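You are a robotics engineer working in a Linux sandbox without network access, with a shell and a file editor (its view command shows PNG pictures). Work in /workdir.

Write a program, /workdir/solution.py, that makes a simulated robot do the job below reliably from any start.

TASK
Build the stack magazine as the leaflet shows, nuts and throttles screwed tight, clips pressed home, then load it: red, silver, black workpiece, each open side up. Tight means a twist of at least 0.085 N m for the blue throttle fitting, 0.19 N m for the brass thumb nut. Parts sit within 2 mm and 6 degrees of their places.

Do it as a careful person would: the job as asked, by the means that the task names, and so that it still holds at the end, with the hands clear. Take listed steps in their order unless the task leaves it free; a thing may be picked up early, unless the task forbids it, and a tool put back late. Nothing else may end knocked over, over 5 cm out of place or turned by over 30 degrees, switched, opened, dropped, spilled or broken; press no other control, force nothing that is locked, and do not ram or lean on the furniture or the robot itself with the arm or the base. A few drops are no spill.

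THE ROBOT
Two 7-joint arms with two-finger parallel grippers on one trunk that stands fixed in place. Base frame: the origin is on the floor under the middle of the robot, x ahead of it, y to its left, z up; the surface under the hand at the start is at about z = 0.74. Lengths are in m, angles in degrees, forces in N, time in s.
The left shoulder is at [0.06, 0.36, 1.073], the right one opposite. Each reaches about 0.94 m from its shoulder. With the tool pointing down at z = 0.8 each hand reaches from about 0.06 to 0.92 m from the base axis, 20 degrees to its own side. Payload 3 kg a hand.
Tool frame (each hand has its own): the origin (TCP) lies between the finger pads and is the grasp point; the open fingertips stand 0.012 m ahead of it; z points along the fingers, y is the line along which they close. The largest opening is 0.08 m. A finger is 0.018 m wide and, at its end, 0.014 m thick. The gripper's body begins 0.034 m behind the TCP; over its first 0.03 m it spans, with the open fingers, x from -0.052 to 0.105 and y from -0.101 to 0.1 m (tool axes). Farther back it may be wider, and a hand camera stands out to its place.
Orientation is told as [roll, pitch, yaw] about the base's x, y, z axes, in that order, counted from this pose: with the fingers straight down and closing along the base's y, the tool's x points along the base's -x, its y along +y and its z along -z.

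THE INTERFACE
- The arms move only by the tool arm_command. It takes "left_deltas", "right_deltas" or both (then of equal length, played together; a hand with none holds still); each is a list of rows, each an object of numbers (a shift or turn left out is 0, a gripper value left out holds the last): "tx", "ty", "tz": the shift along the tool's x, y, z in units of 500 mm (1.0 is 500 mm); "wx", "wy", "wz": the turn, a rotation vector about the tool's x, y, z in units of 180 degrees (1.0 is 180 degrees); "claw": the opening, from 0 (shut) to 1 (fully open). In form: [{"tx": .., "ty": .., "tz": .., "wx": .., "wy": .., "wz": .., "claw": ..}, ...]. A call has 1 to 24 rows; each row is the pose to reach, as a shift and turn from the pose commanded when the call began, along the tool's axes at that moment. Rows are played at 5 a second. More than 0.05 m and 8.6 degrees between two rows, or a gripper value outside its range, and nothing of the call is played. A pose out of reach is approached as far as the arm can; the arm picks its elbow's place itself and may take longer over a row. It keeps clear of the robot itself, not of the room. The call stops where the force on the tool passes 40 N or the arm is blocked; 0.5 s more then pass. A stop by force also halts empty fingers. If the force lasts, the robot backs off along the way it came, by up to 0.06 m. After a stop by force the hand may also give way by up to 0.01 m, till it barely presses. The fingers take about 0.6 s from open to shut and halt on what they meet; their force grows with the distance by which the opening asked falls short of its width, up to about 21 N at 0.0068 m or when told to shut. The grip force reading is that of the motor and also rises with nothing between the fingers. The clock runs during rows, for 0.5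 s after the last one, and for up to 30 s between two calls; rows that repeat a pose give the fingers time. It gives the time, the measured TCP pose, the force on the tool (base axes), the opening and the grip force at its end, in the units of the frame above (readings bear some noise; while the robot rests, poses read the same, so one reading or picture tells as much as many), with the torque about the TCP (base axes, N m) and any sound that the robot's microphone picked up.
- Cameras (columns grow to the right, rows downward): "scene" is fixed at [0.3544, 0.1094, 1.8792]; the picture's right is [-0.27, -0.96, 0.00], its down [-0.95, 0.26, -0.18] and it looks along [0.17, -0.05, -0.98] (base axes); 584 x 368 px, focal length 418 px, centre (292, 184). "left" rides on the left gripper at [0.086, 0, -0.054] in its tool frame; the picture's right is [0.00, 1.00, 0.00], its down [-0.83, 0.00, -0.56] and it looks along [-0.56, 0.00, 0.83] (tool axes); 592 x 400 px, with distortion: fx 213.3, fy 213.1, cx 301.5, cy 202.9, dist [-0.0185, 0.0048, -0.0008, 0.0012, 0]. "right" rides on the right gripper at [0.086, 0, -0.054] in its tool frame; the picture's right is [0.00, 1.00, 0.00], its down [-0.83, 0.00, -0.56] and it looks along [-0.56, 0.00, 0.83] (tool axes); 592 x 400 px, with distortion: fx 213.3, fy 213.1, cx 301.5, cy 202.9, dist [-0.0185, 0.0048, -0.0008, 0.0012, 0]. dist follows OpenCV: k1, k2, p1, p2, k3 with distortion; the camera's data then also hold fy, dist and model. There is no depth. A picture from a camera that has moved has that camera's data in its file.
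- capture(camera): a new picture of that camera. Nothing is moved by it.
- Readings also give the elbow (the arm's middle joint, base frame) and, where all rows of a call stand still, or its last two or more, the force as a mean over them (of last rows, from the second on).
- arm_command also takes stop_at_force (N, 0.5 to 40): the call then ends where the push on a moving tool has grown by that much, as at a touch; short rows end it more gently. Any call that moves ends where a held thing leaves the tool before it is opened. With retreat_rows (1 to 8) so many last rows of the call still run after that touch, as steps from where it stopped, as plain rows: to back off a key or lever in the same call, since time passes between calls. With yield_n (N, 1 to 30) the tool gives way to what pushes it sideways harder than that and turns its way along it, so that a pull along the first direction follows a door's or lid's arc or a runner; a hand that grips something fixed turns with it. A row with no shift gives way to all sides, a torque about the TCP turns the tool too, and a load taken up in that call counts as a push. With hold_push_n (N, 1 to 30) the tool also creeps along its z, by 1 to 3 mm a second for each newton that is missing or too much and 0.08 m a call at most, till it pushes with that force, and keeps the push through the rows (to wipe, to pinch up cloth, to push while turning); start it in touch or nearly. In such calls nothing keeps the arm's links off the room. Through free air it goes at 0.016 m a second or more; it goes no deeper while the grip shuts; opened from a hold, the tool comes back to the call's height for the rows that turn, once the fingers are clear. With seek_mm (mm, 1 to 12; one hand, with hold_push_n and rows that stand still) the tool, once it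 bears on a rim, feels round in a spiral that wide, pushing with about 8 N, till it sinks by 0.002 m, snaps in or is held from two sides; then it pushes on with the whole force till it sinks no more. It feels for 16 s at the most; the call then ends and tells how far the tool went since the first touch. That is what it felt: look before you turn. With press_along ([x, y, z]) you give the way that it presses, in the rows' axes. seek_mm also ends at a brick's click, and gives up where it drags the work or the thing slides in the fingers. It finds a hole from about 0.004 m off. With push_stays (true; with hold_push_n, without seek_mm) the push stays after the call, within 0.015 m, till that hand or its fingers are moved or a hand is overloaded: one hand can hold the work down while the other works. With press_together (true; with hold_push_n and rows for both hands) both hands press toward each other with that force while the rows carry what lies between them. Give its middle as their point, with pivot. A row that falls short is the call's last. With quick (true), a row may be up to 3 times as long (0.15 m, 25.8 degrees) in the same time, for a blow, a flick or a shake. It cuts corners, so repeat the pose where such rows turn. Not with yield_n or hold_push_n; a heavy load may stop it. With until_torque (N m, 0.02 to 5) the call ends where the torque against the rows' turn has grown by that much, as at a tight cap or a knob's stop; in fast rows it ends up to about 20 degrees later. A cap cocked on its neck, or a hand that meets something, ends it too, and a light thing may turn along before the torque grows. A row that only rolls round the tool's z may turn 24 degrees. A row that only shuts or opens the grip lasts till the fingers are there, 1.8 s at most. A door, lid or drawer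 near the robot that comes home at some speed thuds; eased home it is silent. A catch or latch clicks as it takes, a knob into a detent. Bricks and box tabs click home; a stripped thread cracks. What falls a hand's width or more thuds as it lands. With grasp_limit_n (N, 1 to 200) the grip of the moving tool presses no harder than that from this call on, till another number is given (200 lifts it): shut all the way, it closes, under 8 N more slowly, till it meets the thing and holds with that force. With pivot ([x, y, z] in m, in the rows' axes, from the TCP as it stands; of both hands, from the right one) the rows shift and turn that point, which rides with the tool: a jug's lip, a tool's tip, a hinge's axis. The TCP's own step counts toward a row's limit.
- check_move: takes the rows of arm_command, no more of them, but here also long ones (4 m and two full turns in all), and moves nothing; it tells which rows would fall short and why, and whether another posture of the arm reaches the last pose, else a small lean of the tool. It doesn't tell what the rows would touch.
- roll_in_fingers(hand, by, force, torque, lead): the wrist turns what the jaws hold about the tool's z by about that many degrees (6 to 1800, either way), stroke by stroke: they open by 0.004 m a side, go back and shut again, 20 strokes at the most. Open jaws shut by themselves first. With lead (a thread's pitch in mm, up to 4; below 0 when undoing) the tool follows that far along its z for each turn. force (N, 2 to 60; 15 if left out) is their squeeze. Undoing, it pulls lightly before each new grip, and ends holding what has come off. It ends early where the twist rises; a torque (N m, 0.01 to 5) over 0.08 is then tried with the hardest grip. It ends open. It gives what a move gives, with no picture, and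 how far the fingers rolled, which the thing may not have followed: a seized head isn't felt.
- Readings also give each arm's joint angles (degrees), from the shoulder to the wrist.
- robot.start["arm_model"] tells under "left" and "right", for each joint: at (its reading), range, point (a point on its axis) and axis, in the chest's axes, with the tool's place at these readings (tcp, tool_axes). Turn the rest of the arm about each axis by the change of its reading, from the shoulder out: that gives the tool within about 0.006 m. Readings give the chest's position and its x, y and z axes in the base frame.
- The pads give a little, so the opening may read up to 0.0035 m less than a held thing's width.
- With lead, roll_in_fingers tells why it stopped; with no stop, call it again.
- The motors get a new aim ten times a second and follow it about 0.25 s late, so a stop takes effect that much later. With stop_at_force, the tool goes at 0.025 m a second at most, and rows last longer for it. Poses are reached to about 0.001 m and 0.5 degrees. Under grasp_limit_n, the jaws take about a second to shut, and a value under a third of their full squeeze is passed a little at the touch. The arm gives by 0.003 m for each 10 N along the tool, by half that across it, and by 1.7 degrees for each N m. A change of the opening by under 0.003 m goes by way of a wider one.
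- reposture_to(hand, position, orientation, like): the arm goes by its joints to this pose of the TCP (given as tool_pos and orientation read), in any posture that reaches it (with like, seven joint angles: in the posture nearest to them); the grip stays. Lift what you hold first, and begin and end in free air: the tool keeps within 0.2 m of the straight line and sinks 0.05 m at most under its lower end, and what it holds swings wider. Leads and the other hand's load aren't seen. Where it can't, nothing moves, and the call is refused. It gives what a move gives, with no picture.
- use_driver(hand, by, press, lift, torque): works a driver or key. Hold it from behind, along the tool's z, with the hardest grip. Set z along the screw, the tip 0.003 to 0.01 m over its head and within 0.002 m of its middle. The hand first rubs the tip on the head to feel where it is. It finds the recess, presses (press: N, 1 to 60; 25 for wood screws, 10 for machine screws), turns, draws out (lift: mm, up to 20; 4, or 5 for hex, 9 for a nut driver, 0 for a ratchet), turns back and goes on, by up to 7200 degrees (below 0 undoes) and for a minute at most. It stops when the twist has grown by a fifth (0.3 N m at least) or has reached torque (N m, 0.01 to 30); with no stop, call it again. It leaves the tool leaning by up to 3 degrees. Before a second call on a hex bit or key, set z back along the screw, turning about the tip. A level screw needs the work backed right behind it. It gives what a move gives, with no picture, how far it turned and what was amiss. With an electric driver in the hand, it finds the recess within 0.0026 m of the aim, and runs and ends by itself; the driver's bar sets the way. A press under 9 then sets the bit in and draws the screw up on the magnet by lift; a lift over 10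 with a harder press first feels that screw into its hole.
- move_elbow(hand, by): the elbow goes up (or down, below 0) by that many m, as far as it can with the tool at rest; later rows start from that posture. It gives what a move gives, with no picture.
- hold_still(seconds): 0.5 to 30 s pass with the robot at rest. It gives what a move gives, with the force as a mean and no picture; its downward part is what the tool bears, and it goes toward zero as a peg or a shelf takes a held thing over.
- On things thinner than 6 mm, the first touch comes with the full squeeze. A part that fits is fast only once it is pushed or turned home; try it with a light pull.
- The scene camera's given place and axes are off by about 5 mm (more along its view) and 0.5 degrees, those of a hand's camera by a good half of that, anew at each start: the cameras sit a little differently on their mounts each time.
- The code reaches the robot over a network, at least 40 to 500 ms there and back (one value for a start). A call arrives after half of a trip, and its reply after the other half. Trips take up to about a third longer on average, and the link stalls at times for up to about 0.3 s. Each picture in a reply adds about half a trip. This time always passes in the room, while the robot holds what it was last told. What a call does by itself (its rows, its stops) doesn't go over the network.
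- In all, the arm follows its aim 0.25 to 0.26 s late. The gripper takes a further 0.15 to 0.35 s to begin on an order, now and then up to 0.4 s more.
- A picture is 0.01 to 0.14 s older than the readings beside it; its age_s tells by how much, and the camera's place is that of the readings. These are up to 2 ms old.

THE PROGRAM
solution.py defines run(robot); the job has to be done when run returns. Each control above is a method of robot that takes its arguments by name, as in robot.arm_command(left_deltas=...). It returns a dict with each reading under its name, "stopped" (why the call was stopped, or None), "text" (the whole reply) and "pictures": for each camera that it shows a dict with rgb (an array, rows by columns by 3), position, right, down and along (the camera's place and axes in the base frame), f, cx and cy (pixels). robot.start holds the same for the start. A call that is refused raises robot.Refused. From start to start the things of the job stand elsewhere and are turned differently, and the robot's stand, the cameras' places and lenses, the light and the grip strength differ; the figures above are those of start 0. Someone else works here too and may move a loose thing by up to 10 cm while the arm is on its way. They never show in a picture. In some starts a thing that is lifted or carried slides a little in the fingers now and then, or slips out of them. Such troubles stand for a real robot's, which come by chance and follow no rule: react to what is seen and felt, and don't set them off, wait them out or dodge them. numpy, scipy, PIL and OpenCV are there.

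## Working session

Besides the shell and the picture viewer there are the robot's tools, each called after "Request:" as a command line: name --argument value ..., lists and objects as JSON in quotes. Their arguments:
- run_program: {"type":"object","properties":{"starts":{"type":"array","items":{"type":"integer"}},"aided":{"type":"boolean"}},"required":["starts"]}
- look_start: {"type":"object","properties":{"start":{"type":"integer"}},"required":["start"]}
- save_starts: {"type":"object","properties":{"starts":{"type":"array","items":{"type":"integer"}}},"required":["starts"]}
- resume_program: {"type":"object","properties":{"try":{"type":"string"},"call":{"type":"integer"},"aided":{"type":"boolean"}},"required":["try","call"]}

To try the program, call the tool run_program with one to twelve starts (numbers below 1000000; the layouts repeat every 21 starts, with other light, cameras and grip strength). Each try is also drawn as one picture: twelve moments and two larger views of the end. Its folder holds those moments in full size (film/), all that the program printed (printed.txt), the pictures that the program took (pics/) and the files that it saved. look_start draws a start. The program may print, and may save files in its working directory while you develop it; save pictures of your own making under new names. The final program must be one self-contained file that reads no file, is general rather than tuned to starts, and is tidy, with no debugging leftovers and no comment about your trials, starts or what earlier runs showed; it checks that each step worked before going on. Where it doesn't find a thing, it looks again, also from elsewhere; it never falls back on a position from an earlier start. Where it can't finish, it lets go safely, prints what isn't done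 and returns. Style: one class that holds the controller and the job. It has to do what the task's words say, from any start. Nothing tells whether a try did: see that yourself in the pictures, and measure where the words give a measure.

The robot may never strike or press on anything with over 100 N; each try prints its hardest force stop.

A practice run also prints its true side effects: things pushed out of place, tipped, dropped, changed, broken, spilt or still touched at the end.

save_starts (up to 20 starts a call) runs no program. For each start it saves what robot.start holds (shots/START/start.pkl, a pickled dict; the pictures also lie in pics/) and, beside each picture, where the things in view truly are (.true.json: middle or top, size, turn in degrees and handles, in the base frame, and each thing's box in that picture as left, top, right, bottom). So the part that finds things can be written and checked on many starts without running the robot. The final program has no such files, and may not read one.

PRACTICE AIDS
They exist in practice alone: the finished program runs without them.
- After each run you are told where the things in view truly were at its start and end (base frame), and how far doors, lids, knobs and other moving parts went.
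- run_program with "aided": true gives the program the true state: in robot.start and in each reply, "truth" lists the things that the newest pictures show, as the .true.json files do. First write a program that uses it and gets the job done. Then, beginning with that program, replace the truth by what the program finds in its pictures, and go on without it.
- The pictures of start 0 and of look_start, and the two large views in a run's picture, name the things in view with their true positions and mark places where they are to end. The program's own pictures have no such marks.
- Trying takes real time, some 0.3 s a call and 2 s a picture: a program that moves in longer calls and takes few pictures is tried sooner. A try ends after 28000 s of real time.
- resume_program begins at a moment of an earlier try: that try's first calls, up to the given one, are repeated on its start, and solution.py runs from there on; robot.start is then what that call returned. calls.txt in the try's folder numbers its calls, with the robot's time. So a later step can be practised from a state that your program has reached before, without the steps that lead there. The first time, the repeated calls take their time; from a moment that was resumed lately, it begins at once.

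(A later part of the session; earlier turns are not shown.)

```bash
cd /workdir; cat dev/src/c_plan.py
```

```text
# ---------------------------------------------------------------- room to move

CELL = 0.002
CORNER = np.array([0.0, -1.0])
SPOTS = grid(np.arange(700) * CELL + CORNER[0], np.arange(1000) * CELL + CORNER[1])
MARGINS = (0.002, 0.006, 0.014)
CARD_SLOPE, CARD_HEIGHT = np.tan(np.radians(60)), 0.26


def disc(radius):
    return cv2.getStructuringElement(cv2.MORPH_ELLIPSE, (2 * int(round(radius)) + 1,) * 2)


def cells(points):
    index = np.rint((points[..., :2] - CORNER) / CELL).astype(int)
    return np.clip(index[..., 1], 0, SPOTS.shape[0] - 1), np.clip(index[..., 0], 0, SPOTS.shape[1] - 1)


def with_parts(heights, parts):
    """A copy of a map of heights over the table with these parts added."""
    heights = heights.copy()
    for part in parts:
        low, high = (cells(corner) for corner in bounds(part.shape, part.frame))
        patch = slice(low[0], high[0] + 1), slice(low[1], high[1] + 1)
        heights[patch] = np.maximum(heights[patch], top_view(part.shape, part.frame, SPOTS[patch])[1] - TABLE)
    return heights


def map_furniture(views, parts, plate):
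    """Heights of all that is on the table but is no part, and where the table is bare or holds only parts."""
    spots, green = SPOTS[::2, ::2], COLOURS.index("table")
    bare = cv2.morphologyEx(np.uint8(colour_map(views, at_height(spots, TABLE))[..., green] > 0.2), cv2.MORPH_OPEN, disc(1))
    _, index, stats, _ = cv2.connectedComponentsWithStats(bare)
    main = np.uint8(index == 1 + stats[1:, cv2.CC_STAT_AREA].argmax())
    top = cv2.fillConvexPoly(np.zeros_like(main), cv2.convexHull(cv2.findNonZero(main)), 1)
    near_parts = cv2.dilate(np.uint8(with_parts(np.zeros(SPOTS.shape[:2]), parts)[::2, ::2] > 0), disc(7))
    taken = (cv2.erode(top, disc(3)) > 0) & (bare == 0) & (near_parts == 0)
    heights, rising = np.zeros(taken.shape, np.float32), taken.copy()
    for level in np.arange(0.012, CARD_HEIGHT, 0.012):
        heights[rising] = level
        if rising.any():
            column = at_height(spots[rising], TABLE + level)
            column = np.resize(column, (len(column) // 1000 + 1, 1000, 3))
            rising[rising] = colour_map(views, column)[..., green].ravel()[:np.sum(rising)] < 0.1
    _, index, stats, middles = cv2.connectedComponentsWithStats(np.uint8(taken))
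    large = [i for i in range(1, len(stats)) if stats[i, cv2.CC_STAT_AREA] * (2 * CELL) ** 2 > 0.03]
    if large:
        card = index == min(large, key=lambda i: abs(middles[i, 1] * 2 * CELL + CORNER[1] - plate.frame[1, 3]))
        foot = np.array([spots[row, card[row].argmax()] for row in np.flatnonzero(card.any(1))])
        foot = foot[foot[:, 0] <= np.percentile(foot[:, 0], 60)]
        slant, start = np.polyfit(foot[:, 1], foot[:, 0], 1)
        behind = spots[..., 0] - slant * spots[..., 1] - start + 0.007
        card = cv2.fillConvexPoly(np.zeros_like(main), cv2.convexHull(cv2.findNonZero(np.uint8(card))), 1) > 0
        heights[card] = np.clip(behind * CARD_SLOPE, 0.004, CARD_HEIGHT)[card]
    free = cv2.erode(top, disc(3)) & np.uint8(heights == 0)
    return [cv2.resize(m, SPOTS.shape[1::-1], interpolation=cv2.INTER_NEAREST) for m in (heights, free)]


def padded(heights):
    """The heights in the base frame, grown all round by each of the margins."""
    heights = np.float32(heights)
    return [TABLE + np.maximum(cv2.dilate(np.where(heights > 0, heights + np.float32(m), 0), disc(m / CELL)), 0.001)
            for m in MARGINS]


def skin(shape, step):
    """Points on the faces of the boxes round a shape's solids."""
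    points = []
    for s in shape:
        ticks = [np.linspace(a, b, int((b - a) / step) + 2) for a, b in zip(s.low, s.high)]
        block = np.stack(np.meshgrid(*ticks), -1).reshape(-1, 3)
        points.append(block[np.any((block == s.low) | (block == s.high), 1)])
    return np.concatenate(points)


BODY = np.r_[skin([box(-18, 18, -101, 101, -34, -34), box(-52, -28, -17, 17, -44, -44), box(70, 89, -13, 13, -43, -43)], 0.009),
             skin([box(-24, 24, -102, 102, -100, -50), box(-52, 106, -17, 17, -100, -62), box(-50, 50, -85, 85, -150, -100),
                   box(-55, 55, -55, 55, -270, -150)], 0.024)]


def finger_points(gap):
    return skin([box(-half, half, side * (gap * 500 + inner), side * (gap * 500 + outer), z0, z1) for side in (-1, 1)
                 for inner, outer, half, z0, z1 in ((0, 14, 9, -12, 12), (2, 21, 10, -34, -12))], 0.007)


@cache
def hand_points(gap):
    return np.r_[finger_points(gap), BODY]


def headroom(points, heights):
    """How high the lowest of these points is over a map of heights."""
    return (points[..., 2] - heights[cells(points)]).min(-1)


def laid_on(shape, frame, heights):
    """The frame, lowered and tilted until the shape rests on these heights over the table."""
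    points = apply(frame, skin(shape, 0.004))
    middle = points.mean(0)
    levers = np.c_[np.ones(len(points)), (points - middle)[:, :2]]
    lack = TABLE + heights[cells(points)] - points[:, 2]
    rise, along_x, along_y = linprog([1, 0, 0], -levers, -lack, bounds=[(None, None), (-0.5, 0.5), (-0.5, 0.5)]).x
    if lack.max() - rise < 0.002:
        return raised(frame, lack.max())
    return twist(np.r_[middle + UP * rise, along_y, -along_x, 0]) @ shift(*-middle) @ frame


def side_of(hand):
    return 1 if hand == "left" else -1


def other_hand(hand):
    return HANDS[hand == "left"]


def nearer_hand(point):
    return HANDS[int(point[1] < 0)]


def shoulder(hand):
    return np.array([0.06, 0.36 * side_of(hand), 1.073])


def stretch(hand, tool):
    """The distance from the shoulder to the wrist; the arm is straight at 0.719 m."""
    offset = tool[:3, 3] - 0.207 * tool[:3, 2] - shoulder(hand)
    along = offset @ tool[:3, 2]
    return np.hypot(along, norm(offset - along * tool[:3, 2]) - 0.088)


def lean_of(tool):
    """The rotation vector that takes straight down to where the fingers point."""
    axis = np.cross(-UP, tool[:3, 2])
    return axis / (norm(axis) + 1e-12) * np.arctan2(norm(axis), -tool[2, 2])


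def middle_yaw(hand, point):
    """The yaw at which the last joint is in the middle of its range when the tool is at this point."""
    offset = point - shoulder(hand)
    return np.degrees(np.arctan2(offset[1], offset[0])) - 45 * side_of(hand)


def wrist_turn(hand, tool):
    """How far the last joint is from the middle of its range, which is 164 degrees either way."""
    return wrap(heading(inv(twist(np.r_[0, 0, 0, lean_of(tool)])) @ tool @ DOWN) - middle_yaw(hand, tool[:3, 3]))


def tool_at(point, lean, yaw):
    return twist(np.r_[point, lean]) @ turn("z", yaw) @ DOWN


def raised(frame, height):
    return shift(z=height) @ frame


def pose_cost(hand, tool, points, maps):
    """What speaks against this pose of the hand: inf if it is out of reach or would touch something."""
    reach = stretch(hand, tool)
    if not 0.3 < reach < 0.714 or tool[1, 3] * side_of(hand) < -0.25:
        return np.inf
    wrist, placed = abs(wrist_turn(hand, tool)), apply(tool, points)
    spots = cells(placed)
    tight = [np.any(placed[:, 2] < heights[spots]) for heights in maps]
    if tight[0] or wrist > 154:
        return np.inf
    outward = (tool[:3, 3] - shoulder(hand))[:2]
    folded = max(tool[:2, 2] @ outward / norm(outward) - 0.35, 0) * max(0.55 - reach, 0)
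    return (3 * tight[1] + tight[2] + (max(reach - 0.66, 0) / 0.03) ** 2 + (max(reach - 0.704, 0) / 0.004) ** 2 + 400 * folded
            + (max(wrist - 90, 0) / 45) ** 3 + wrist / 400 + (np.degrees(norm(lean_of(tool))) / 15) ** 1.5)


def detours(ends):
    """The corners of several ways between two states of the hand: straight, bowed to a side, or drawn back."""
    along = (ends[1] - ends[0])[:2]
    across = np.array([-along[1], along[0]]) / (norm(along) + 1e-9)
    for bow, back in [(bow, 0) for bow in (0, 0.05, -0.05, 0.1, -0.1)] + [(0, back) for back in (0.06, 0.12, 0.2)]:
        corners = ends[0] + np.outer((0, 0, 1, 1) if back else (0, 0.3, 0.7, 1), ends[1] - ends[0])
        lowest, highest = np.minimum(ends[:, :2].min(0), (0.6, -0.25)), np.maximum(ends[:, :2].max(0), (0.7, 0.25))
        highest[0] = max(highest[0] - back, lowest[0])
        corners[1:3, :2] = np.clip(corners[1:3, :2] + bow * across, lowest, highest)
        yield corners


def route(hand, start, goal, points, heights, stride):
    """Poses from start to goal, on the shortest and lowest way that lets these points (tool frame) pass over the heights."""
    ends = np.array([np.r_[end[:3, 3], lean_of(end), middle_yaw(hand, end[:3, 3]) + wrist_turn(hand, end)]
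                     for end in (start, goal)])
    scale, ways = np.array([1, 1, 0, 0.2, 0.2, 0.2, 0.002]), []
    for corners in detours(ends):
        trail = np.concatenate([np.linspace(a, b, 2 + int(norm((b - a) * scale) / 0.01)) for a, b in zip(corners, corners[1:])])
        tools = [tool_at(s[:3], s[3:6], s[6]) for s in trail]
        floor = np.array([tool[2, 3] + 0.004 - headroom(apply(tool, points), heights) for tool in tools])
        floor[[0, -1]] = np.maximum(floor[[0, -1]], ends[:, 2])
        along = np.r_[0, np.cumsum(norm(np.diff(trail, axis=0) * scale, axis=1))]
        trail[:, 2] = np.max(floor - 0.03 / stride * np.maximum(np.abs(along - along[:, None]) - 0.015, 0), 1)
        trail = np.array([ends[0], *trail, ends[1]])
        effort = norm(np.diff(trail[:, :3], axis=0) * [1, 1, 2], axis=1) @ (trail[1:, 2] - TABLE)
        ways.append((effort + 5 * max(max(stretch(hand, tool) for tool in tools) - 0.71, 0), trail))
    trail = min(ways, key=lambda way: way[0])[1]
    pace = np.array([stride, stride, 0.8 * stride, 0.1, 0.1, 0.1, 7.0])
    clock = np.r_[0, np.cumsum(norm(np.diff(trail, axis=0) / pace, axis=1) + 1e-6)]
    ticks = np.unique(np.r_[0.5, clock[1], np.arange(1.5, clock[-1] - 1.2), clock[-2], clock[-1] - np.array([1.2, 0.5, 0.15])].round(2))
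    states = np.stack([np.interp(ticks[ticks > 0], clock, column) for column in trail.T], 1)
    return [tool_at(s[:3], s[3:6], s[6]) for s in states] + [goal]


# ---------------------------------------------------------------- the parts and the leaflet

def kind(period, count, grips, entry=0.0, clips=False, thread=0.0, torque=0.0, turn_at=0.0, relay=8):
    """Symmetry in degrees (0: round), how many there are, the grips, and how the part goes into its place.

    A grip is (x, height of the fingertips, yaw of the jaws, width, cost) in the part's frame, in mm and degrees.
    The part goes `entry` mm deep into its place, the last `thread` mm of that by being screwed, with the TCP
    `turn_at` mm over its seat.
    `relay` is the cost of setting it down on the way, which is high for parts that topple easily.
    """
    return Record(period=period, count=count, grips=grips, entry=entry * MM, clips=clips, thread=thread * MM,
                  torque=torque, turn_at=turn_at * MM, relay=relay)


def new_part(name, frame, carrier=None):
    return Record(name=name, shape=SHAPES[name], frame=frame, carrier=carrier, lost=False, confirmed=False, misses=[], snags=[])


def both_ways(x, tip, yaw, width, cost):
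    return [(x, tip, yaw, width, cost), (x, tip, yaw + 180, width, cost)]


LOOSE_GRIP = 10
KINDS = {
    "plate": kind(360, 1, []),
    "holder": kind(360, 1, []),
    "bridge": kind(180, 1, [(0, 9.5, yaw, 58, 0) for yaw in range(0, 180, 15)], 20),
    "rail": kind(180, 2, [(x, tip, 0, 16, x ** 2 / 300 + cost) for x in (0, 25, -25, 45, -45, 66, -66)
                          for tip, cost in ((11, 0), (18, LOOSE_GRIP))], 47),
    "cylinder": kind(360, 1, both_ways(3, 3, 0, 18, 0) + [spec for x, tip in product((-44, 44), (6, 15.5))
                                                           for spec in both_ways(x, tip, 0, 22, LOOSE_GRIP + tip / 2)], 10, clips=True),
    "pusher": kind(360, 1, both_ways(-17, 7, 0, 41, 0) + both_ways(11.2, 14.5, 90, 73.7, 7)
                   + both_ways(30, 7, 0, 41, LOOSE_GRIP) + both_ways(0, 15.5, 0, 41, 2 * LOOSE_GRIP), 27),
    "tube": kind(0, 1, [(0, 45, 0, 49.6, 0)], 11.5),
    "red workpiece": kind(0, 1, [(0, 14, 0, 39.6, 0)], 11),
    "stop": kind(180, 1, [(0, 8, 90, 18, 1), (0, 8, 0, 55.5, 0)], 27),
    "silver workpiece": kind(0, 1, [(0, 14, 0, 39.6, 0)], 11),
    "black workpiece": kind(0, 1, [(0, 14, 0, 39.6, 0)], 11),
    "nut": kind(0, 2, [(0, 14.5, 0, 24.2, 0)], 11.5, thread=5.9, torque=0.22, turn_at=26.7),
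    "throttle": kind(0, 2, [(0, 16, 0, 16, 0)], 6.3, thread=2.3, torque=0.115, turn_at=23.5, relay=30),
    "sensor": kind(360, 1, both_ways(0, 8, 0, 25.2, 0) + both_ways(-1.6, 8, 90, 18.7, LOOSE_GRIP), 6.5, clips=True),
    "pin": kind(0, 1, [(0, 19.5, 0, 13.6, 0)], 17.2, relay=40),
    "reed": kind(180, 2, [(0, 9, 0, 23.2, 0), (0, 12, 90, 11.2, LOOSE_GRIP)], 12.3, clips=True),
}
REVERSIBLE = ("rail", "tube")
LEAD = 0.8
PITCHES = (0, 10, -10, 20, -20, 30, -30, 40, 50)
QUARTER_TURNS = ((0, -34), (0, -26), (0, -15), (180, 56), (180, 65))


def upright(frame):
    return frame[2, 2] > 0.71


def slack_of(frame):
    return STANDING if frame[2, 2] > 0.9999 else PROPPED


def turned_about(shape, frame):
    """The frame after half a turn about the upright through the shape's middle."""
    middle = shift(*apply(frame, np.mean(bounds(shape), 0)))
    return middle @ turn("z", 180) @ inv(middle) @ frame


@cache
def lookalikes(name):
    """Rolls of a part about its x after which only its marks tell the difference."""
    centre = shift(z=SHAPES[name][0].high[2] / 2)
    return [centre @ turn("x", roll) @ inv(centre) for roll in (90, 180, 270) if name in MARKS]


@cache
def spins(name):
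    """The turns about its own axis that leave a part as it is."""
    return [turn("z", yaw) for yaw in range(0, 360, KINDS[name].period or 15)]


@cache
def rests(name):
    """The ways in which a part can stand or lie at the origin, upright first."""
    turns = [turn("y", 90), turn("x", 90), turn("y", -90), turn("x", -90)][:{0: 1, 180: 2, 360: 4}[KINDS[name].period]]
    turns += [turn("x", 180)] * (name not in REVERSIBLE)
    return [np.eye(4)] + [resting(SHAPES[name], rotation) for rotation in turns if KINDS[name].grips]


def rest_of(name, frame):
    """Which of its rests is the nearest to how a part lies at this frame."""
    return int(np.argmax([max(rest[2, :3] @ (frame @ spin)[2, :3] for spin in spins(name)) for rest in rests(name)]))


def levelled(name, frame):
    """The frame of a part that lies flat on the table, in the rest that is nearest to this frame."""
    rest = rests(name)[rest_of(name, frame)]
    motion = max((frame @ spin for spin in spins(name)), key=lambda spun: rest[2, :3] @ spun[2, :3]) @ inv(rest)
    return shift(*motion[:2, 3], TABLE) @ turn("z", heading(motion)) @ rest


def resting(shape, rotation):
    low, high = bounds(shape, rotation)
    return shift(*-(low + high)[:2] / 2, -low[2]) @ rotation


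def size(name, rest):
    """A part's length, width and height in mm."""
    low, high = bounds(SHAPES[name], rest)
    return (high - low) / MM


def grip(rest, spec, pitch):
    """A way to hold a part that rests so, with the fingers leaning by this pitch."""
    x, tip, yaw, width, cost = spec
    gap, leaning = round(min(width + 11, 80)) * MM, turn("y", pitch) @ DOWN
    lowest = apply(leaning, hand_points(gap)[:-len(BODY)])[:, 2].min()
    tool = shift(x * MM, 0, tip * MM - lowest) @ turn("z", yaw) @ leaning
    return Record(pose=inv(rest) @ tool, width=width * MM, gap=gap, cost=cost)


def toppled_specs(name, rest):
    """Where the jaws can take a part that lies in this rest: across it either way, and off its middle if it is long."""
    length, width, height = size(name, rest)
    tip = max(min(height / 2 - 5, 40), height - 25, 1.5)
    places = {spec[0] + rest[0, 3] / MM for spec in KINDS[name].grips} if length > 90 else {0}
    specs = [spec for x in places for spec in both_ways(x, tip, 0, width, LOOSE_GRIP + x ** 2 / 300)]
    return [spec for spec in specs + both_ways(0, tip, 90, length, LOOSE_GRIP + 3) if spec[3] < 72]


@cache
def grips(name, index):
    """The grips on a part that is in its rest of this index."""
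    rest = rests(name)[index]
    return [grip(rest, spec, pitch) for spec, pitch in product(toppled_specs(name, rest) if index else KINDS[name].grips, PITCHES)]


@cache
def quarter_turn(name, index):
    """How a toppled part is let go after a quarter turn toward upright, and the grips that can give it that turn."""
    for axis in (2, 0, 1):
        rising = rests(name)[index][:3, axis]
        rest = resting(SHAPES[name], turn("z", 180 - np.degrees(np.arctan2(rising[1], rising[0]))) @ rests(name)[index])
        length, width, height = size(name, rest)
        if abs(rising[2]) < 0.5 and width < 70:
            break
    on_end = not KINDS[name].period and abs(rest[2, 2]) > 0.5
    x = 0 if length > 90 else -4 if on_end else max(1.5, length / 4 - 6) - length / 2
    turning = [grip(rest, (x, max(height / 2 - 10, 1.5), yaw, width, 0), pitch) for yaw, pitch in QUARTER_TURNS]
    turning = [way for way in turning if spares_body(SHAPES[name], way)]
    turned = resting(SHAPES[name], pose(rotation=np.rint((turn("y", 90) @ rest)[:3, :3])))
    lowest = max((apply(turned @ way.pose, hand_points(way.gap))[:, 2].min() for way in turning[:1]), default=1)
    return raised(turned, max(0.0025 - lowest, 0)), turning


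def spares_body(shape, way):
    """Whether a part that is held in this way keeps clear of the hand's body."""
    low, high = bounds(shape)
    points = apply(way.pose, BODY)
    return not np.any(np.all((points > low - 0.002) & (points < high + 0.002), 1))


def holds(name, frame, ways, maps):
    """Those of the ways (hand, grip) that work on a part at this frame, each at its best turn, the cheapest first."""
    found, turns = [], spins(name)
    for hand, grip in ways:
        tools = [frame @ spin @ grip.pose for spin in turns]
        costs = [pose_cost(hand, tool, hand_points(grip.gap), maps) for tool in tools]
        best = np.argmin(costs)
        if costs[best] < np.inf:
            found.append(Record(cost=costs[best] + grip.cost, hand=hand, grip=grip, spin=turns[best]))
    return sorted(found, key=lambda hold: hold.cost)


def picks_at(name, frame, maps):
    """The ways to take up a part that lies at this frame."""
    return holds(name, frame, product(HANDS, grips(name, rest_of(name, frame))), maps)


def picks_of(part, maps, ways=None):
    """The ways to take up a part where it is, by default with any of its grips, but for those that have twice failed there."""
    ways = grips(part.name, rest_of(part.name, part.frame)) if ways is None else ways
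    return holds(part.name, part.frame, product(HANDS, [way for way in ways if part.snags.count(id(way)) < 2]), maps)


def strokes(part):
    """Ways for shut fingertips to draw a long part along: hooked behind a side, or lengthwise, pushing on its top.

    Each tells the fingertips' trail, the push (N) that they keep up on it, the frames that the part passes, and a cost.
    """
    flat = shift(*part.frame[:2, 3], TABLE) @ turn("z", np.degrees(np.arctan2(part.frame[1, 0], part.frame[0, 0])))
    low, high = bounds(part.shape, inv(flat) @ part.frame)
    half, middle = min(-low[0], high[0]), (low[1] + high[1]) / 2

    def stroke(point, motions, push):
        return Record(trail=np.array([apply(flat @ motion, np.array(point)) for motion in motions]), push=push,
                      frames=[flat @ motion @ inv(flat) @ part.frame for motion in motions[7::4]], cost=0)

    for x, sign in product((-0.75 * half, 0, 0.75 * half), (-1, 1)):
        lever = np.copysign(np.hypot(x, half), x) if x else 10.0
        swings = np.degrees(-sign * np.linspace(-0.009, min(0.05, 0.6 * abs(lever)), 16) / lever)
        yield stroke((x, middle + sign * (high[1] - middle + 0.006), high[2] - 0.008),
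                     [shift(x - lever) @ turn("z", swing) @ shift(lever - x) for swing in swings], 0)
        if x * sign >= 0:
            yield stroke((x, middle, high[2] + 0.003), [shift(sign * way) for way in np.linspace(0, 0.075, 16)], 3.5)


def shoves(part):
    """Ways for shut fingertips to move a small part straight ahead, from behind or by its top, told like strokes."""
    points, ways = apply(part.frame, skin(part.shape, 0.004)), np.linspace(0, 0.06, 16)
    middle, foot, top = points.mean(0), points[:, 2].min(), points[:, 2].max()
    for yaw in range(0, 360, 30):
        flat = shift(*middle[:2]) @ turn("z", yaw)
        behind, ahead = apply(inv(flat), points)[:, 0].min() - 0.012, flat[:3, 0]
        starts = [((behind, aside, foot + 0.004), 0, 200 * abs(aside)) for aside in (0, -0.007, 0.007)]
        starts += [((behind, 0, top - 0.005), 0, 4), ((0, 0, top + 0.003), 3.5, 8), ((0.007, 0, top + 0.003), 3.5, 10)]
        for start, push, cost in starts:
            yield Record(trail=apply(flat, np.array(start)) + np.outer(ways, ahead), push=push, cost=cost,
                         frames=[shift(*ahead * (way - 0.008)) @ part.frame for way in ways[7::4]])


@cache
def fingertip_poses():
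    """Poses of the hand with shut fingers whose lowest edge is at the origin."""
    tools = [turn("z", yaw) @ turn("y", pitch) @ DOWN for yaw, pitch in product(range(0, 360, 15), PITCHES)]
    fingers = [apply(tool, finger_points(0)) for tool in tools]
    return [shift(*-tips[tips[:, 2] < tips[:, 2].min() + 1e-4].mean(0)) @ tool for tool, tips in zip(tools, fingers)]


def fingertip_way(*stations):
    """The hand and the one of those poses that suit all stations best; a station is a point and the maps that hold there."""
    ways = []
    for hand, tips in product(HANDS, fingertip_poses()):
        cost = 0
        for point, maps in stations:
            cost += cost < np.inf and pose_cost(hand, shift(*point) @ tips, hand_points(0), maps) / len(stations)
        ways.append(Record(hand=hand, pose=tips, cost=cost))
    return cheapest(way for way in ways if way.cost < np.inf)


def best_of_each_hand(found):
    return [hold for hand in HANDS for hold in [h for h in found if h.hand == hand][:3]]


def cheapest(plans):
    return min(filter(None, plans), key=lambda plan: plan.cost, default=None)


def new_plan(cost, part, hold, spot=None, stroke=None):
    """What to do with a part next: hold it for its place, set it down at a spot, or draw it by a stroke."""
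    return Record(cost=cost, part=part, hold=hold, spot=spot, stroke=stroke)


def direct_plan(part, picks, places):
    """The cheapest way to take a part up in a grip that will also do at its place."""
    return cheapest(new_plan(pick.cost + place.cost, part, pick)
                    for pick, place in product(picks, places) if pick.hand == place.hand and pick.grip is place.grip)


def step(name, x, y, z, base=None, fall=0.0):
    """A step of the leaflet: which part goes where on the plate (mm), on which other part, and how far it falls."""
    return Record(name=name, seat=shift(x * MM, y * MM, z * MM), base=base, fall=fall * MM)


def assembly(steps):
    return SHAPES["plate"] + [s for done in steps for s in moved(SHAPES[done.name], done.seat)]


LEAFLET = [
    step("rail", 80, -29.5, 14), step("rail", 80, 29.5, 14),
    step("stop", 165, 0, 14), step("pusher", 10, 0, 14),
    step("cylinder", -110, 0, 20.4),
    step("throttle", -154, 0, 36.1, "cylinder"), step("throttle", -66, 0, 36.1, "cylinder"),
    step("pin", -28, 0, 17.6, "cylinder"),
    step("sensor", 165, 0, 38.3, "stop"), step("reed", -130, 0, 28.1, "cylinder"), step("reed", -90, 0, 28.1, "cylinder"),
    step("bridge", 80, 0, 41),
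    step("nut", 42, -29.5, 49), step("nut", 118, 29.5, 49),
    step("tube", 80, 0, 49.8, "bridge"),
    step("red workpiece", 80, 0, 14, "tube", 95), step("silver workpiece", 80, 0, 39, "tube", 70),
    step("black workpiece", 80, 0, 64, "tube", 45),
]
STUD = (0.042, -0.0295, 0)
WORK_AREA = ((0.24, 1.02), (-0.6, 0.64))
TABLE_MIDDLE = shift(0.63, 0.02, TABLE)
STANDING = (8, 8, 0, 0, 0, 12)
PROPPED = (8, 8, 6, 12, 12, 12)
SLIDES = [np.eye(4), shift(z=0.004), shift(z=0.009), shift(0.005), shift(-0.005)]
NUDGES = [np.eye(4), shift(0.007), shift(-0.007), shift(y=0.007), shift(y=-0.007), turn("z", 3), turn("z", -3)]
LEVELS = (0, 0.014, 0.028, 0.044)
LIKELY, SURE = 1.1, 1.6
CRAMPED, AWKWARD = 8, 45
ATTEMPTS = 6
```

```bash
cd /workdir; sed -n 1,440p dev/src/d_job.py
```

```text
class Assembler:
    """Drives both arms through the leaflet's steps and keeps track of where every loose part is."""

    def __init__(self, robot):
        self.robot = robot
        self.mishaps = (RuntimeError, ValueError, cv2.error, robot.Refused)
        self.readings = dict(robot.start)
        self.mounts = {hand: MOUNT.copy() for hand in HANDS}
        self.mount_readings = {hand: [] for hand in HANDS}
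        self.tones = {}
        self.parts, self.done, self.faults, self.bad_spots = [], [], [], []
        self.furniture = np.zeros(SPOTS.shape[:2], np.float32)
        self.plate = self.free = self.load = None
        self.clips_home = 0

    # ------------------------------------------------------------ arms

    def call(self, control, **arguments):
        """Works one of the robot's controls; counts the clips that snap in or pop out, and notices a lost load."""
        reply = getattr(self.robot, control)(**arguments)
        self.readings.update(reply)
        sounds = str(reply.get("heard", ""))
        self.clips_home += sounds.count("snap") - sounds.count("pop")
        if self.load and self.gap(self.load.hand) < max(self.load.width - 0.006, 0.001):
            self.note_slip()
        return reply

    def note_slip(self):
        """The fingers have closed further: the held part hangs by a thin piece at its top, or it has fallen."""
        part, tool = self.load, self.tool(self.load.hand)
        part.frame = tool @ part.held
        if self.gap(part.hand) > 0.0015:
            part.frame = raised(part.frame, tool[2, 3] - 0.008 - bounds(part.shape, part.frame)[1][2])
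            part.held, part.width = inv(tool) @ part.frame, self.gap(part.hand) + 0.001
        else:
            part.lost, self.load = True, None
        raise RuntimeError(f"the {part.name} slipped in the fingers")

    def tool(self, hand):
        rotation = Rotation.from_euler("xyz", self.readings[f"{hand}_orientation"], degrees=True).as_matrix()
        return pose(self.readings[f"{hand}_tool_pos"], rotation) @ DOWN

    def gap(self, hand):
        return self.readings[f"{hand}_finger_gap"]

    def play(self, paths, gap=None, **options):
        """Sends each hand along its poses, counted from where it is measured to be; False if the call was stopped."""
        origins = {hand: self.tool(hand) for hand in paths}
        for first in range(0, len(next(iter(paths.values()))), 24):
            rows = {}
            for hand, path in paths.items():
                goals = path[first:first + 24]
                steps = [untwist(inv(origins[hand]) @ goal) / np.repeat([0.5, np.pi], 3) for goal in goals]
                rows[f"{hand}_deltas"] = [dict(zip(("tx", "ty", "tz", "wx", "wy", "wz"), map(float, s))) for s in steps]
                if gap is not None:
                    rows[f"{hand}_deltas"][0]["claw"] = float(np.clip(gap / 0.08, 0, 1))
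                origins[hand] = goals[-1]
            stopped = self.call("arm_command", **rows, **options)["stopped"]
            if stopped or any(norm((self.tool(hand) - origins[hand])[:3, 3]) > 0.015 for hand in paths):
                return False
        return True

    def line(self, hand, goal, stride):
        start = self.tool(hand)
        way, spin = (goal - start)[:3, 3], untwist(inv(start) @ goal)[3:]
        count = int(max(norm(way) / stride, np.degrees(norm(spin)) / 6)) + 1
        return [shift(*way * k / count) @ start @ twist(np.r_[0, 0, 0, spin * k / count]) for k in range(1, count + 1)]

    def move(self, hand, goal, stride=0.015, **options):
        return self.play({hand: self.line(hand, goal, stride)}, **options)

    def lift(self, hand, height, stride=0.015, **options):
        return self.move(hand, raised(self.tool(hand), height), stride, **options)

    def set_gap(self, hand, gap):
        self.play({hand: [self.tool(hand)]}, gap)

    def press(self, hand, force, trail=np.zeros((3, 3)), **options):
        """Lets the hand creep straight down until it pushes with this force, and keep that up through a trail of shifts."""
        tool = self.tool(hand)
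        self.play({hand: [shift(*way) @ tool for way in trail]}, hold_push_n=force, press_along=(-tool[2, :3]).tolist(), **options)

    def heights(self, *without):
        return with_parts(self.furniture, [p for p in self.parts if not any(p is other for other in without)])

    def follow_route(self, hand, goal, gap=None):
        """An empty hand goes high over the table; one that carries a part goes lower and more slowly."""
        points, floor, stride = hand_points(round(max(self.gap(hand), gap or 0), 3)), 0.08, 0.04
        if self.load and self.load.hand == hand:
            points, floor, stride = np.r_[points, apply(self.load.held, skin(self.load.shape, 0.008))], 0.025, 0.025
        heights = np.maximum(padded(self.heights(self.load))[-1], TABLE + floor)
        return self.play({hand: route(hand, self.tool(hand), goal, points, heights, stride)}, gap)

    def travel(self, hand, goal, gap=None):
        """Takes the hand to a pose, over and round whatever is in the way; an arm that is wound up is unwound first."""
        for attempt in range(3):
            if attempt or abs(self.readings[f"{hand}_joint angles"][2]) > 75:
                aloft = tool_at((0.62, 0.3 * side_of(hand), 1.05), (0, 0, 0), 0)
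                self.lift(hand, 0.04)
                self.follow_route(hand, aloft)
                self.call("reposture_to", hand=hand, position=aloft[:3, 3].tolist(), orientation=[0, 0, 0],
                          like=[0, 10, 0, 115, 0, 55, 0])
            if self.follow_route(hand, goal, gap) and angle(inv(goal) @ self.tool(hand)) < 2.5:
                return
        raise RuntimeError(f"the {hand} arm was held up on its way")

    def park(self, hand):
        rest = tool_at((0.58, 0.56 * side_of(hand), 1.05), (0, 0, 0), 0)
        if norm((self.tool(hand) - rest)[:3, 3]) > 0.03:
            self.travel(hand, rest)

    def approach(self, hand, goal):
        """Clears the other arm away and takes this one's open hand to the goal."""
        self.park(other_hand(hand))
        self.travel(hand, goal, None if self.load else 0.08)

    # ------------------------------------------------------------ eyes

    def look(self, hand):
        """A new view; its tool pose is the mean of the last reading and of what the camera's given place implies."""
        picture = self.robot.capture(camera=hand)["pictures"][hand]
        axes = np.array([picture["right"], picture["down"], picture["along"]]).T
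        given = pose(picture["position"], Rotation.from_matrix(axes).as_matrix())
        self.mount_readings[hand].append(untwist(inv(self.tool(hand) @ MOUNT) @ given))
        told = given @ inv(MOUNT @ twist(np.median(self.mount_readings[hand], 0)))
        apart = untwist(inv(told) @ self.tool(hand))
        image = cv2.GaussianBlur(np.float32(picture["rgb"]), (0, 0), 0.6)
        view = Record(hand=hand, tool=told @ twist(apart / 2 * (norm(apart[:3]) < 0.0015)), mount=self.mounts[hand],
                      gap=self.gap(hand), image=image, level=float(np.median(image)), fx=picture["f"],
                      fy=picture.get("fy", picture["f"]), cx=picture["cx"], cy=picture["cy"],
                      dist=picture.get("dist", np.zeros(5)))
        if hand in self.tones:
            label_colours(view, self.tones[hand])
        return view

    def look_from(self, hand, point, yaw):
        """A view with the fingers straight down at this point, or as near to it as the arm reaches."""
        goal = tool_at(point, (0, 0, 0), yaw)
        while stretch(hand, goal) > 0.69:
            goal = shift(-0.01) @ goal
        self.approach(hand, goal)
        return self.look(hand)

    def look_down(self, hand, point):
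        """A view with the camera itself at this point and the fingers straight down."""
        tools = [shift(*point) @ turn("z", yaw) @ DOWN @ shift(*-MOUNT[:3, 3]) for yaw in range(0, 360, 15)]
        maps = padded(self.heights())
        self.approach(hand, min(tools, key=lambda tool: (pose_cost(hand, tool, hand_points(0.08), maps), stretch(hand, tool))))
        return self.look(hand)

    def look_round(self, point):
        """Three views of the table round a point."""
        hand = self.load.hand if self.load else nearer_hand(point)
        x, y = max(point[0], 0.42), np.clip(point[1], -0.45, 0.45)
        return [self.look_from(hand, (x + ahead, y + aside, TABLE + 0.17), 0)
                for ahead, aside in ((-0.03, 0.09), (0.07, 0), (-0.03, -0.09))]

    def scan(self):
        """Views of the whole table, from both hands at once."""
        views = []
        for x, y in ((0.38, 0.42), (0.38, 0.17), (0.58, 0.17), (0.76, 0.17), (0.76, 0.41), (0.58, 0.42)):
            paths = {hand: self.line(hand, tool_at((x, y * side_of(hand), 1.045), (0, 0, 0), 0), 0.04) for hand in HANDS}
            rows = max(map(len, paths.values())) + 1
            self.play({hand: path + path[-1:] * (rows - len(path)) for hand, path in paths.items()})
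            views += [self.look(hand) for hand in HANDS]
        return views

    def others(self, part):
        return [p for p in self.parts if p is not part and not p.lost and distance(p.frame, part.frame) < 0.35]

    def search(self, part, views, area, stances, count=3, levels=(0,), hints=()):
        """Places that look like the part, the likeliest first: in the area, in these stances and at these levels."""
        others = [p for p in self.parts if p is not part and not p.lost]
        below = np.float32(with_parts(np.zeros_like(self.furniture), [p for p in others if p.carrier is not part]))
        below, nearby = cv2.erode(below, disc(1)), cv2.dilate(below, disc(6))
        cell, guesses = 0.002 if KINDS[part.name].grips else 0.004, [(0.5, hint) for hint in hints]
        for stance, level in product(stances, levels):
            guesses += match_shape(part.shape, raised(stance, level), views, area,
                                   KINDS[part.name].period if upright(stance) else 360, count - bool(level), cell,
                                   lambda spots: nearby[cells(spots)] > level - 0.01)
        if part.name in ("pusher", "sensor"):
            guesses += [(score, turned_about(part.shape, frame)) for score, frame in guesses]
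        taken = [p.frame for p in others if p.name == part.name]
        taken += [self.plate.frame @ step.seat for step in self.done if step.name == part.name]
        found = []
        for score, guess in guesses:
            frame = laid_on(part.shape, guess, below) if len(levels) > 1 else guess
            propped = len(levels) > 1 and (bounds(part.shape, frame)[0][2] > TABLE + 0.001 or np.abs(frame[2, :3]).max() < 0.9999)
            nearest = nearest_views(views, frame)
            trial = rate(part, frame, nearest, PROPPED if propped else slack_of(frame), others)
            trial.frame = open_end_found(trial, nearest[0]) if nearest and len(stances) > 1 else trial.frame
            points = apply(trial.frame, skin(part.shape, 0.01))
            sunk = TABLE + np.median(below[cells(points)]) - points[:, 2].min() > 0.006
            misses = sum(norm((trial.frame - place)[:3, 3]) < 0.008 for place in part.misses)
            trial.score = score - 0.15 * (int(propped) + (not upright(frame)) + 2 * sunk + misses)
            if all(norm((trial.frame - place)[:3, 3]) > 0.012 for place in taken):
                found.append(trial)
        return sorted(found, key=lambda trial: -trial.merit - trial.score)

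    def survey(self):
        """Finds all parts and obstacles, and how each camera sits on its hand."""
        views = self.scan()
        for hand in HANDS:
            self.tones[hand] = table_tone([view for view in views if view.hand == hand])
        for view in views:
            label_colours(view, self.tones[view.hand])
        self.parts = []
        self.plate = self.enlist("plate", views)
        if self.plate.lost:
            raise RuntimeError("the plate is not to be seen")
        self.furniture, self.free = map_furniture(views, self.parts, self.plate)
        x, y = self.plate.frame[:2, 3]
        for hand, (yaw, aside) in product(HANDS, ((75, 0.11), (0, 0.1), (-75, 0.15))):
            views.append(self.look_from(hand, (x - 0.01, y + aside * side_of(hand), 0.88), yaw * side_of(hand)))
        calibrate(self.mounts, self.parts, views, (10, 10, 8, 6, 4, 3, 2.5))
        holder = self.enlist("holder", views)
        self.parts += [new_part("reed", holder.frame @ shift(x, 0, 0.021), holder) for x in (-0.023, 0.023)]
        for name in KINDS:
            for _ in range(KINDS[name].count - sum(part.name == name for part in self.parts)):
                self.enlist(name, views)
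        self.find_lost()
        seen = [part for part in self.parts if not part.lost]
        calibrate(self.mounts, [p for p in seen if p.name in ("plate", "rail", "bridge", "stop")], views, (3, 2.5, 2.5))
        self.furniture, self.free = map_furniture(views, seen, self.plate)

    def enlist(self, name, views):
        """Adds a part of this kind to the known ones, as lost if the views don't show it clearly."""
        part = new_part(name, TABLE_MIDDLE)
        found = self.search(part, views, WORK_AREA, [np.eye(4)], KINDS[name].count + 2)
        part.lost = not found or found[0].merit + found[0].score < LIKELY
        part.frame = found[0].frame if found else part.frame
        self.parts.append(part)
        return part

    def settle(self, part, frame):
        """Takes note of a part's place, and of that of the parts that it carries."""
        for rider in self.parts:
            if rider.carrier is part:
                rider.frame, rider.lost = frame @ inv(part.frame) @ rider.frame, False
        if distance(part.frame, frame) > 0.015:
            part.snags = []
        part.frame, part.lost = frame, False

    def flattened(self, part, trial, views):
        """The trial, or one of the part lying flat if there is nothing to prop it up and the views agree."""
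        flat = levelled(part.name, trial.frame)
        if trial.frame[2, 2] > 0.9999 or self.heights(part)[cells(apply(flat, skin(part.shape, 0.004)))].max() > 0:
            return trial
        flat = rate(part, flat, views, STANDING, self.others(part))
        return flat if flat.merit > trial.merit - 0.15 else trial

    def locate(self, part):
        """Looks for a part that is not where it was: first round that place, then over the whole table."""
        views = self.look_round(part.frame[:3, 3])
        if part.carrier:
            carriers = self.search(part.carrier, views, around(part.carrier.frame, 0.15), [np.eye(4)])
            if carriers and carriers[0].merit > LIKELY and distance(carriers[0].frame, part.carrier.frame) > 0.004:
                return self.settle(part.carrier, carriers[0].frame)
            kept = rate(part, part.frame, nearest_views(views, part.frame), (1, 1, 1, 1, 1, 1), self.others(part))
            if kept.colour > 0.45 and kept.support > 0.35:
                part.confirmed = True
                return self.settle(part, part.frame)
        stances, hints = [np.eye(4)], []
        if KINDS[part.name].grips:
            stances = rests(part.name)
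            hints = [shift(x, y) @ part.frame for x, y in product((0, -0.009, 0.009), repeat=2) if self.lies_on_plate(part)]
        levels = LEVELS if KINDS[part.name].grips else (0,)
        found = self.search(part, views, around(part.frame, 0.2), stances, 3, levels, hints)
        if not found or found[0].merit + found[0].score < SURE:
            for hand in HANDS:
                self.park(hand)
            views += self.scan()
            found += self.search(part, views, WORK_AREA, stances, 3, levels)
        best = max(found, key=lambda trial: trial.merit + trial.score, default=None)
        if best and best.merit + best.score > LIKELY:
            part.confirmed = distance(part.frame, best.frame) < 0.005
            part.carrier = part.carrier if part.confirmed else None
            self.settle(part, self.flattened(part, best, nearest_views(views, best.frame)).frame)

    def find_lost(self):
        for part in self.parts:
            if part.lost:
                self.locate(part)
        if self.plate.lost:
            raise RuntimeError("the plate is not to be seen")

    def recognise(self, part, view):
        """Takes the part's exact place from a close view; False if the view doesn't show it there."""
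        others, frame = self.others(part), part.frame
        kept = rate(part, frame, [view], slack_of(frame), others)
        nearby = self.search(part, [view], around(frame, 0.05), [shift(*-frame[:2, 3], -TABLE) @ frame], 1)
        best = max([kept] + [trial for trial in nearby if trial.merit > kept.merit + 0.1], key=lambda trial: trial.merit)
        if best.support < (0.4 if upright(open_end_found(best, view)) else 0.25) or best.colour < 0.3:
            part.lost = True
            part.misses.append(frame)
            return False
        trials = [best] + [rate(part, best.frame @ roll, [view], PROPPED, others) for roll in lookalikes(part.name)]
        best = max(trials, key=lambda trial: trial.merit + 0.08 * (trial is trials[0]) + 0.25 * markings(trial, view))
        best = self.flattened(part, best, [view])
        if part.name == "sensor" and upright(best.frame) and arrow_skew(best, view) > 0:
            best.frame = best.frame @ turn("z", 180)
        self.settle(part, open_end_found(best, view))
        return True

    def check_neighbours(self, part, view):
        """Marks the parts near this one as lost if the view shows that they are gone; True if all are in place."""
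        gone = [other for other in self.others(part) if distance(other.frame, part.frame) < 0.2
                and not other.confirmed and vanished(other, view, self.others(other))]
        for other in gone:
            other.lost = True
        return not gone

    def track_plate(self, view):
        """Takes the plate's place from a view, or looks for it if it has been moved; False in that case."""
        trial = rate(self.plate, self.plate.frame, [view], (4, 4, 0, 0, 0, 2), self.others(self.plate))
        if trial.support < 0.5 or distance(trial.frame, self.plate.frame) > 0.002:
            again = [rate(self.plate, trial.frame @ nudge, [view], (4, 4, 0, 0, 0, 2), self.others(self.plate)) for nudge in NUDGES]
            trial = max([trial] + again, key=lambda trial: trial.support)
        if trial.support < 0.3:
            self.plate.lost = True
            self.find_lost()
            return False
        self.settle(self.plate, trial.frame)
        return True

    # ------------------------------------------------------------ planning

    def target(self, step):
        """Where the step's part is to be let go, in the base frame."""
        return raised(self.plate.frame @ step.seat, step.fall)

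    def places(self, step, maps, ways=None):
        """The ways to hold the step's part at its place, by default those with a firm grip."""
        ways = [way for way in grips(step.name, 0) if way.cost < LOOSE_GRIP] if ways is None else ways
        return holds(step.name, self.target(step), product(HANDS, ways), maps)

    def free_spots(self, part, rest, heights, shun):
        """Frames on the bare table where the part could rest, each with a cost for being crowded or out of the way."""
        room = cv2.distanceTransform(np.uint8((heights == 0) & (self.free > 0)), cv2.DIST_L2, 3) * CELL
        footprint, found = skin(part.shape, 0.01), []
        yaws = range(0, (KINDS[part.name].period or 1) if upright(rest) else 360, 30)
        for x, y in product(np.arange(0.34, 0.82, 0.02), np.arange(-0.4, 0.41, 0.02)):
            place = shift(x, y, TABLE)
            if room[cells(place[:3, 3])] < 0.02 or (shun and distance(place, shun.frame) < 0.18):
                continue
            if any(distance(place, spot) < 0.07 for spot in self.bad_spots):
                continue
            way = distance(place, part.frame) + distance(place, self.plate.frame)
            far = max(max(norm(place[:2, 3] - shoulder(hand)[:2]) for hand in HANDS) - 0.74, 0)
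            for spot in (place @ turn("z", yaw) @ rest for yaw in yaws):
                space = room[cells(apply(spot, footprint))].min()
                if space > 0.012:
                    cramped = 0.04 / min(space, 0.03) + 4 * (KINDS[part.name].relay - 8) * max(0.09 - space, 0)
                    found.append((spot, cramped + 3 * way + 10 * far))
        found.sort(key=lambda item: item[1])
        return found[:30] + found[30::max(len(found) // 120, 1)]

    def plan_relay(self, part, picks, rest, seconds=(), shun=None):
        """How to set the part down on the table as in `rest`, where one of the second holds can take it up again."""
        heights = self.heights(part)
        maps, plans = padded(heights), []
        for spot, crowding in self.free_spots(part, rest, heights, shun) if picks else ():
            onward = min((second.cost + take.cost for second in seconds
                          for take in holds(part.name, spot, [(second.hand, second.grip)], maps)), default=np.inf)
            for pick in best_of_each_hand(picks) if onward < np.inf or not seconds else ():
                for put in holds(part.name, spot, [(pick.hand, pick.grip)], maps):
                    cost = pick.cost + put.cost - put.grip.cost + crowding + (onward if seconds else 0)
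                    plans.append(new_plan(cost + KINDS[part.name].relay, part, pick, spot))
        return cheapest(plans)

    def plan_aside(self, part, shun):
        """How to move a part as it lies to a free spot, away from another one."""
        rest = rests(part.name)[rest_of(part.name, part.frame)]
        return self.plan_relay(part, picks_of(part, padded(self.heights(part))), rest, shun=shun)

    def plan_righting(self, part, step, maps):
        """How to give a toppled part a quarter turn, or to move it to where there is room for that."""
        index = rest_of(part.name, part.frame)
        turned, turning = quarter_turn(part.name, index)
        turns = picks_of(part, maps, turning)
        places = self.places(step, maps, turning) if upright(turned) and not (KINDS[part.name].period or step.fall) else []
        seconds = [Record(hand=hand, grip=way, cost=20) for hand, way in product(HANDS, turning)
                   if apply(turned @ way.pose, hand_points(way.gap))[:, 2].min() > 0.0015]
        return (direct_plan(part, turns, places) or self.plan_relay(part, turns, turned)
                or self.plan_relay(part, picks_of(part, maps), rests(part.name)[index], seconds))

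    def plan(self, part, step, *without):
        """How to take the part up: for its place in one go, or else for a free spot where it can be gripped anew."""
        maps = padded(self.heights(part, *without))
        if rest_of(part.name, part.frame):
            return self.plan_righting(part, step, maps)
        picks, places = picks_of(part, maps), self.places(step, maps)
        for place in places:
            place.cost *= 2
        direct = direct_plan(part, picks, places)
        if not places or (direct and direct.cost < picks[0].cost + places[0].cost + KINDS[part.name].relay + 2):
            return direct
        return cheapest([direct, self.plan_relay(part, picks, np.eye(4), best_of_each_hand(places))])

    def plan_drawing(self, part, *without):
        """How to draw a part that no grip suits to where one does, or at least toward the middle of the table."""
        heights, floor = self.heights(part, *without), bounds(part.shape, part.frame)[0][2]
        before, after, plans = padded(self.heights(*without)), padded(heights), []
        long = size(part.name, np.eye(4))[0] > 90 and abs(part.frame[2, 0]) < 0.1
        walls = after[0] if long else TABLE + cv2.erode(np.float32(heights), disc(1))
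        for stroke in strokes(part) if long else shoves(part):
            swept = [cells(apply(frame, skin(part.shape, 0.008))) for frame in stroke.frames]
            count = np.cumprod([walls[spots].max() < floor + 0.004 and self.free[spots].all() for spots in swept]).sum()
            if count < (len(swept) if long else 1):
                continue
            stroke.frames, stroke.trail = stroke.frames[:count], stroke.trail[:4 * count + 4]
            way = fingertip_way((stroke.trail[0], before), (stroke.trail[2 * count + 2], after), (stroke.trail[-1], after))
            picks = picks_at(part.name, stroke.frames[-1], after) if way else []
            gain = distance(part.frame, TABLE_MIDDLE) - distance(stroke.frames[-1], TABLE_MIDDLE)
            if picks or (way and gain > 0.01):
                cost = AWKWARD / 2 + stroke.cost + way.cost + (picks[0].cost if picks else 2 * AWKWARD) - 100 * gain
                plans.append(new_plan(cost, part, way, stroke=stroke))
        return cheapest(plans)

    def plan_clearing(self, part, step):
        """How to take a loose part out of the way that keeps the hand from this one or from its place."""
        def apart(other):
            return min(distance(other.frame, part.frame), distance(other.frame, self.target(step)) + 0.05)

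        near = [other for other in self.loose() if other is not part and not other.carrier and apart(other) < 0.22]
        plans = []
        for other in sorted(near, key=apart)[:4]:
            after = self.plan(part, step, other) or self.plan_drawing(part, other)
            plan = (after or apart(other) < 0.13) and self.plan_aside(other, part)
            if plan:
                plan.cost += after.cost if after else 4 * AWKWARD + 1000 * apart(other)
                plans.append(plan)
        return cheapest(plans)

    def loose(self):
        return [part for part in self.parts if KINDS[part.name].grips and not part.lost]

    def lies_on_plate(self, part):
```

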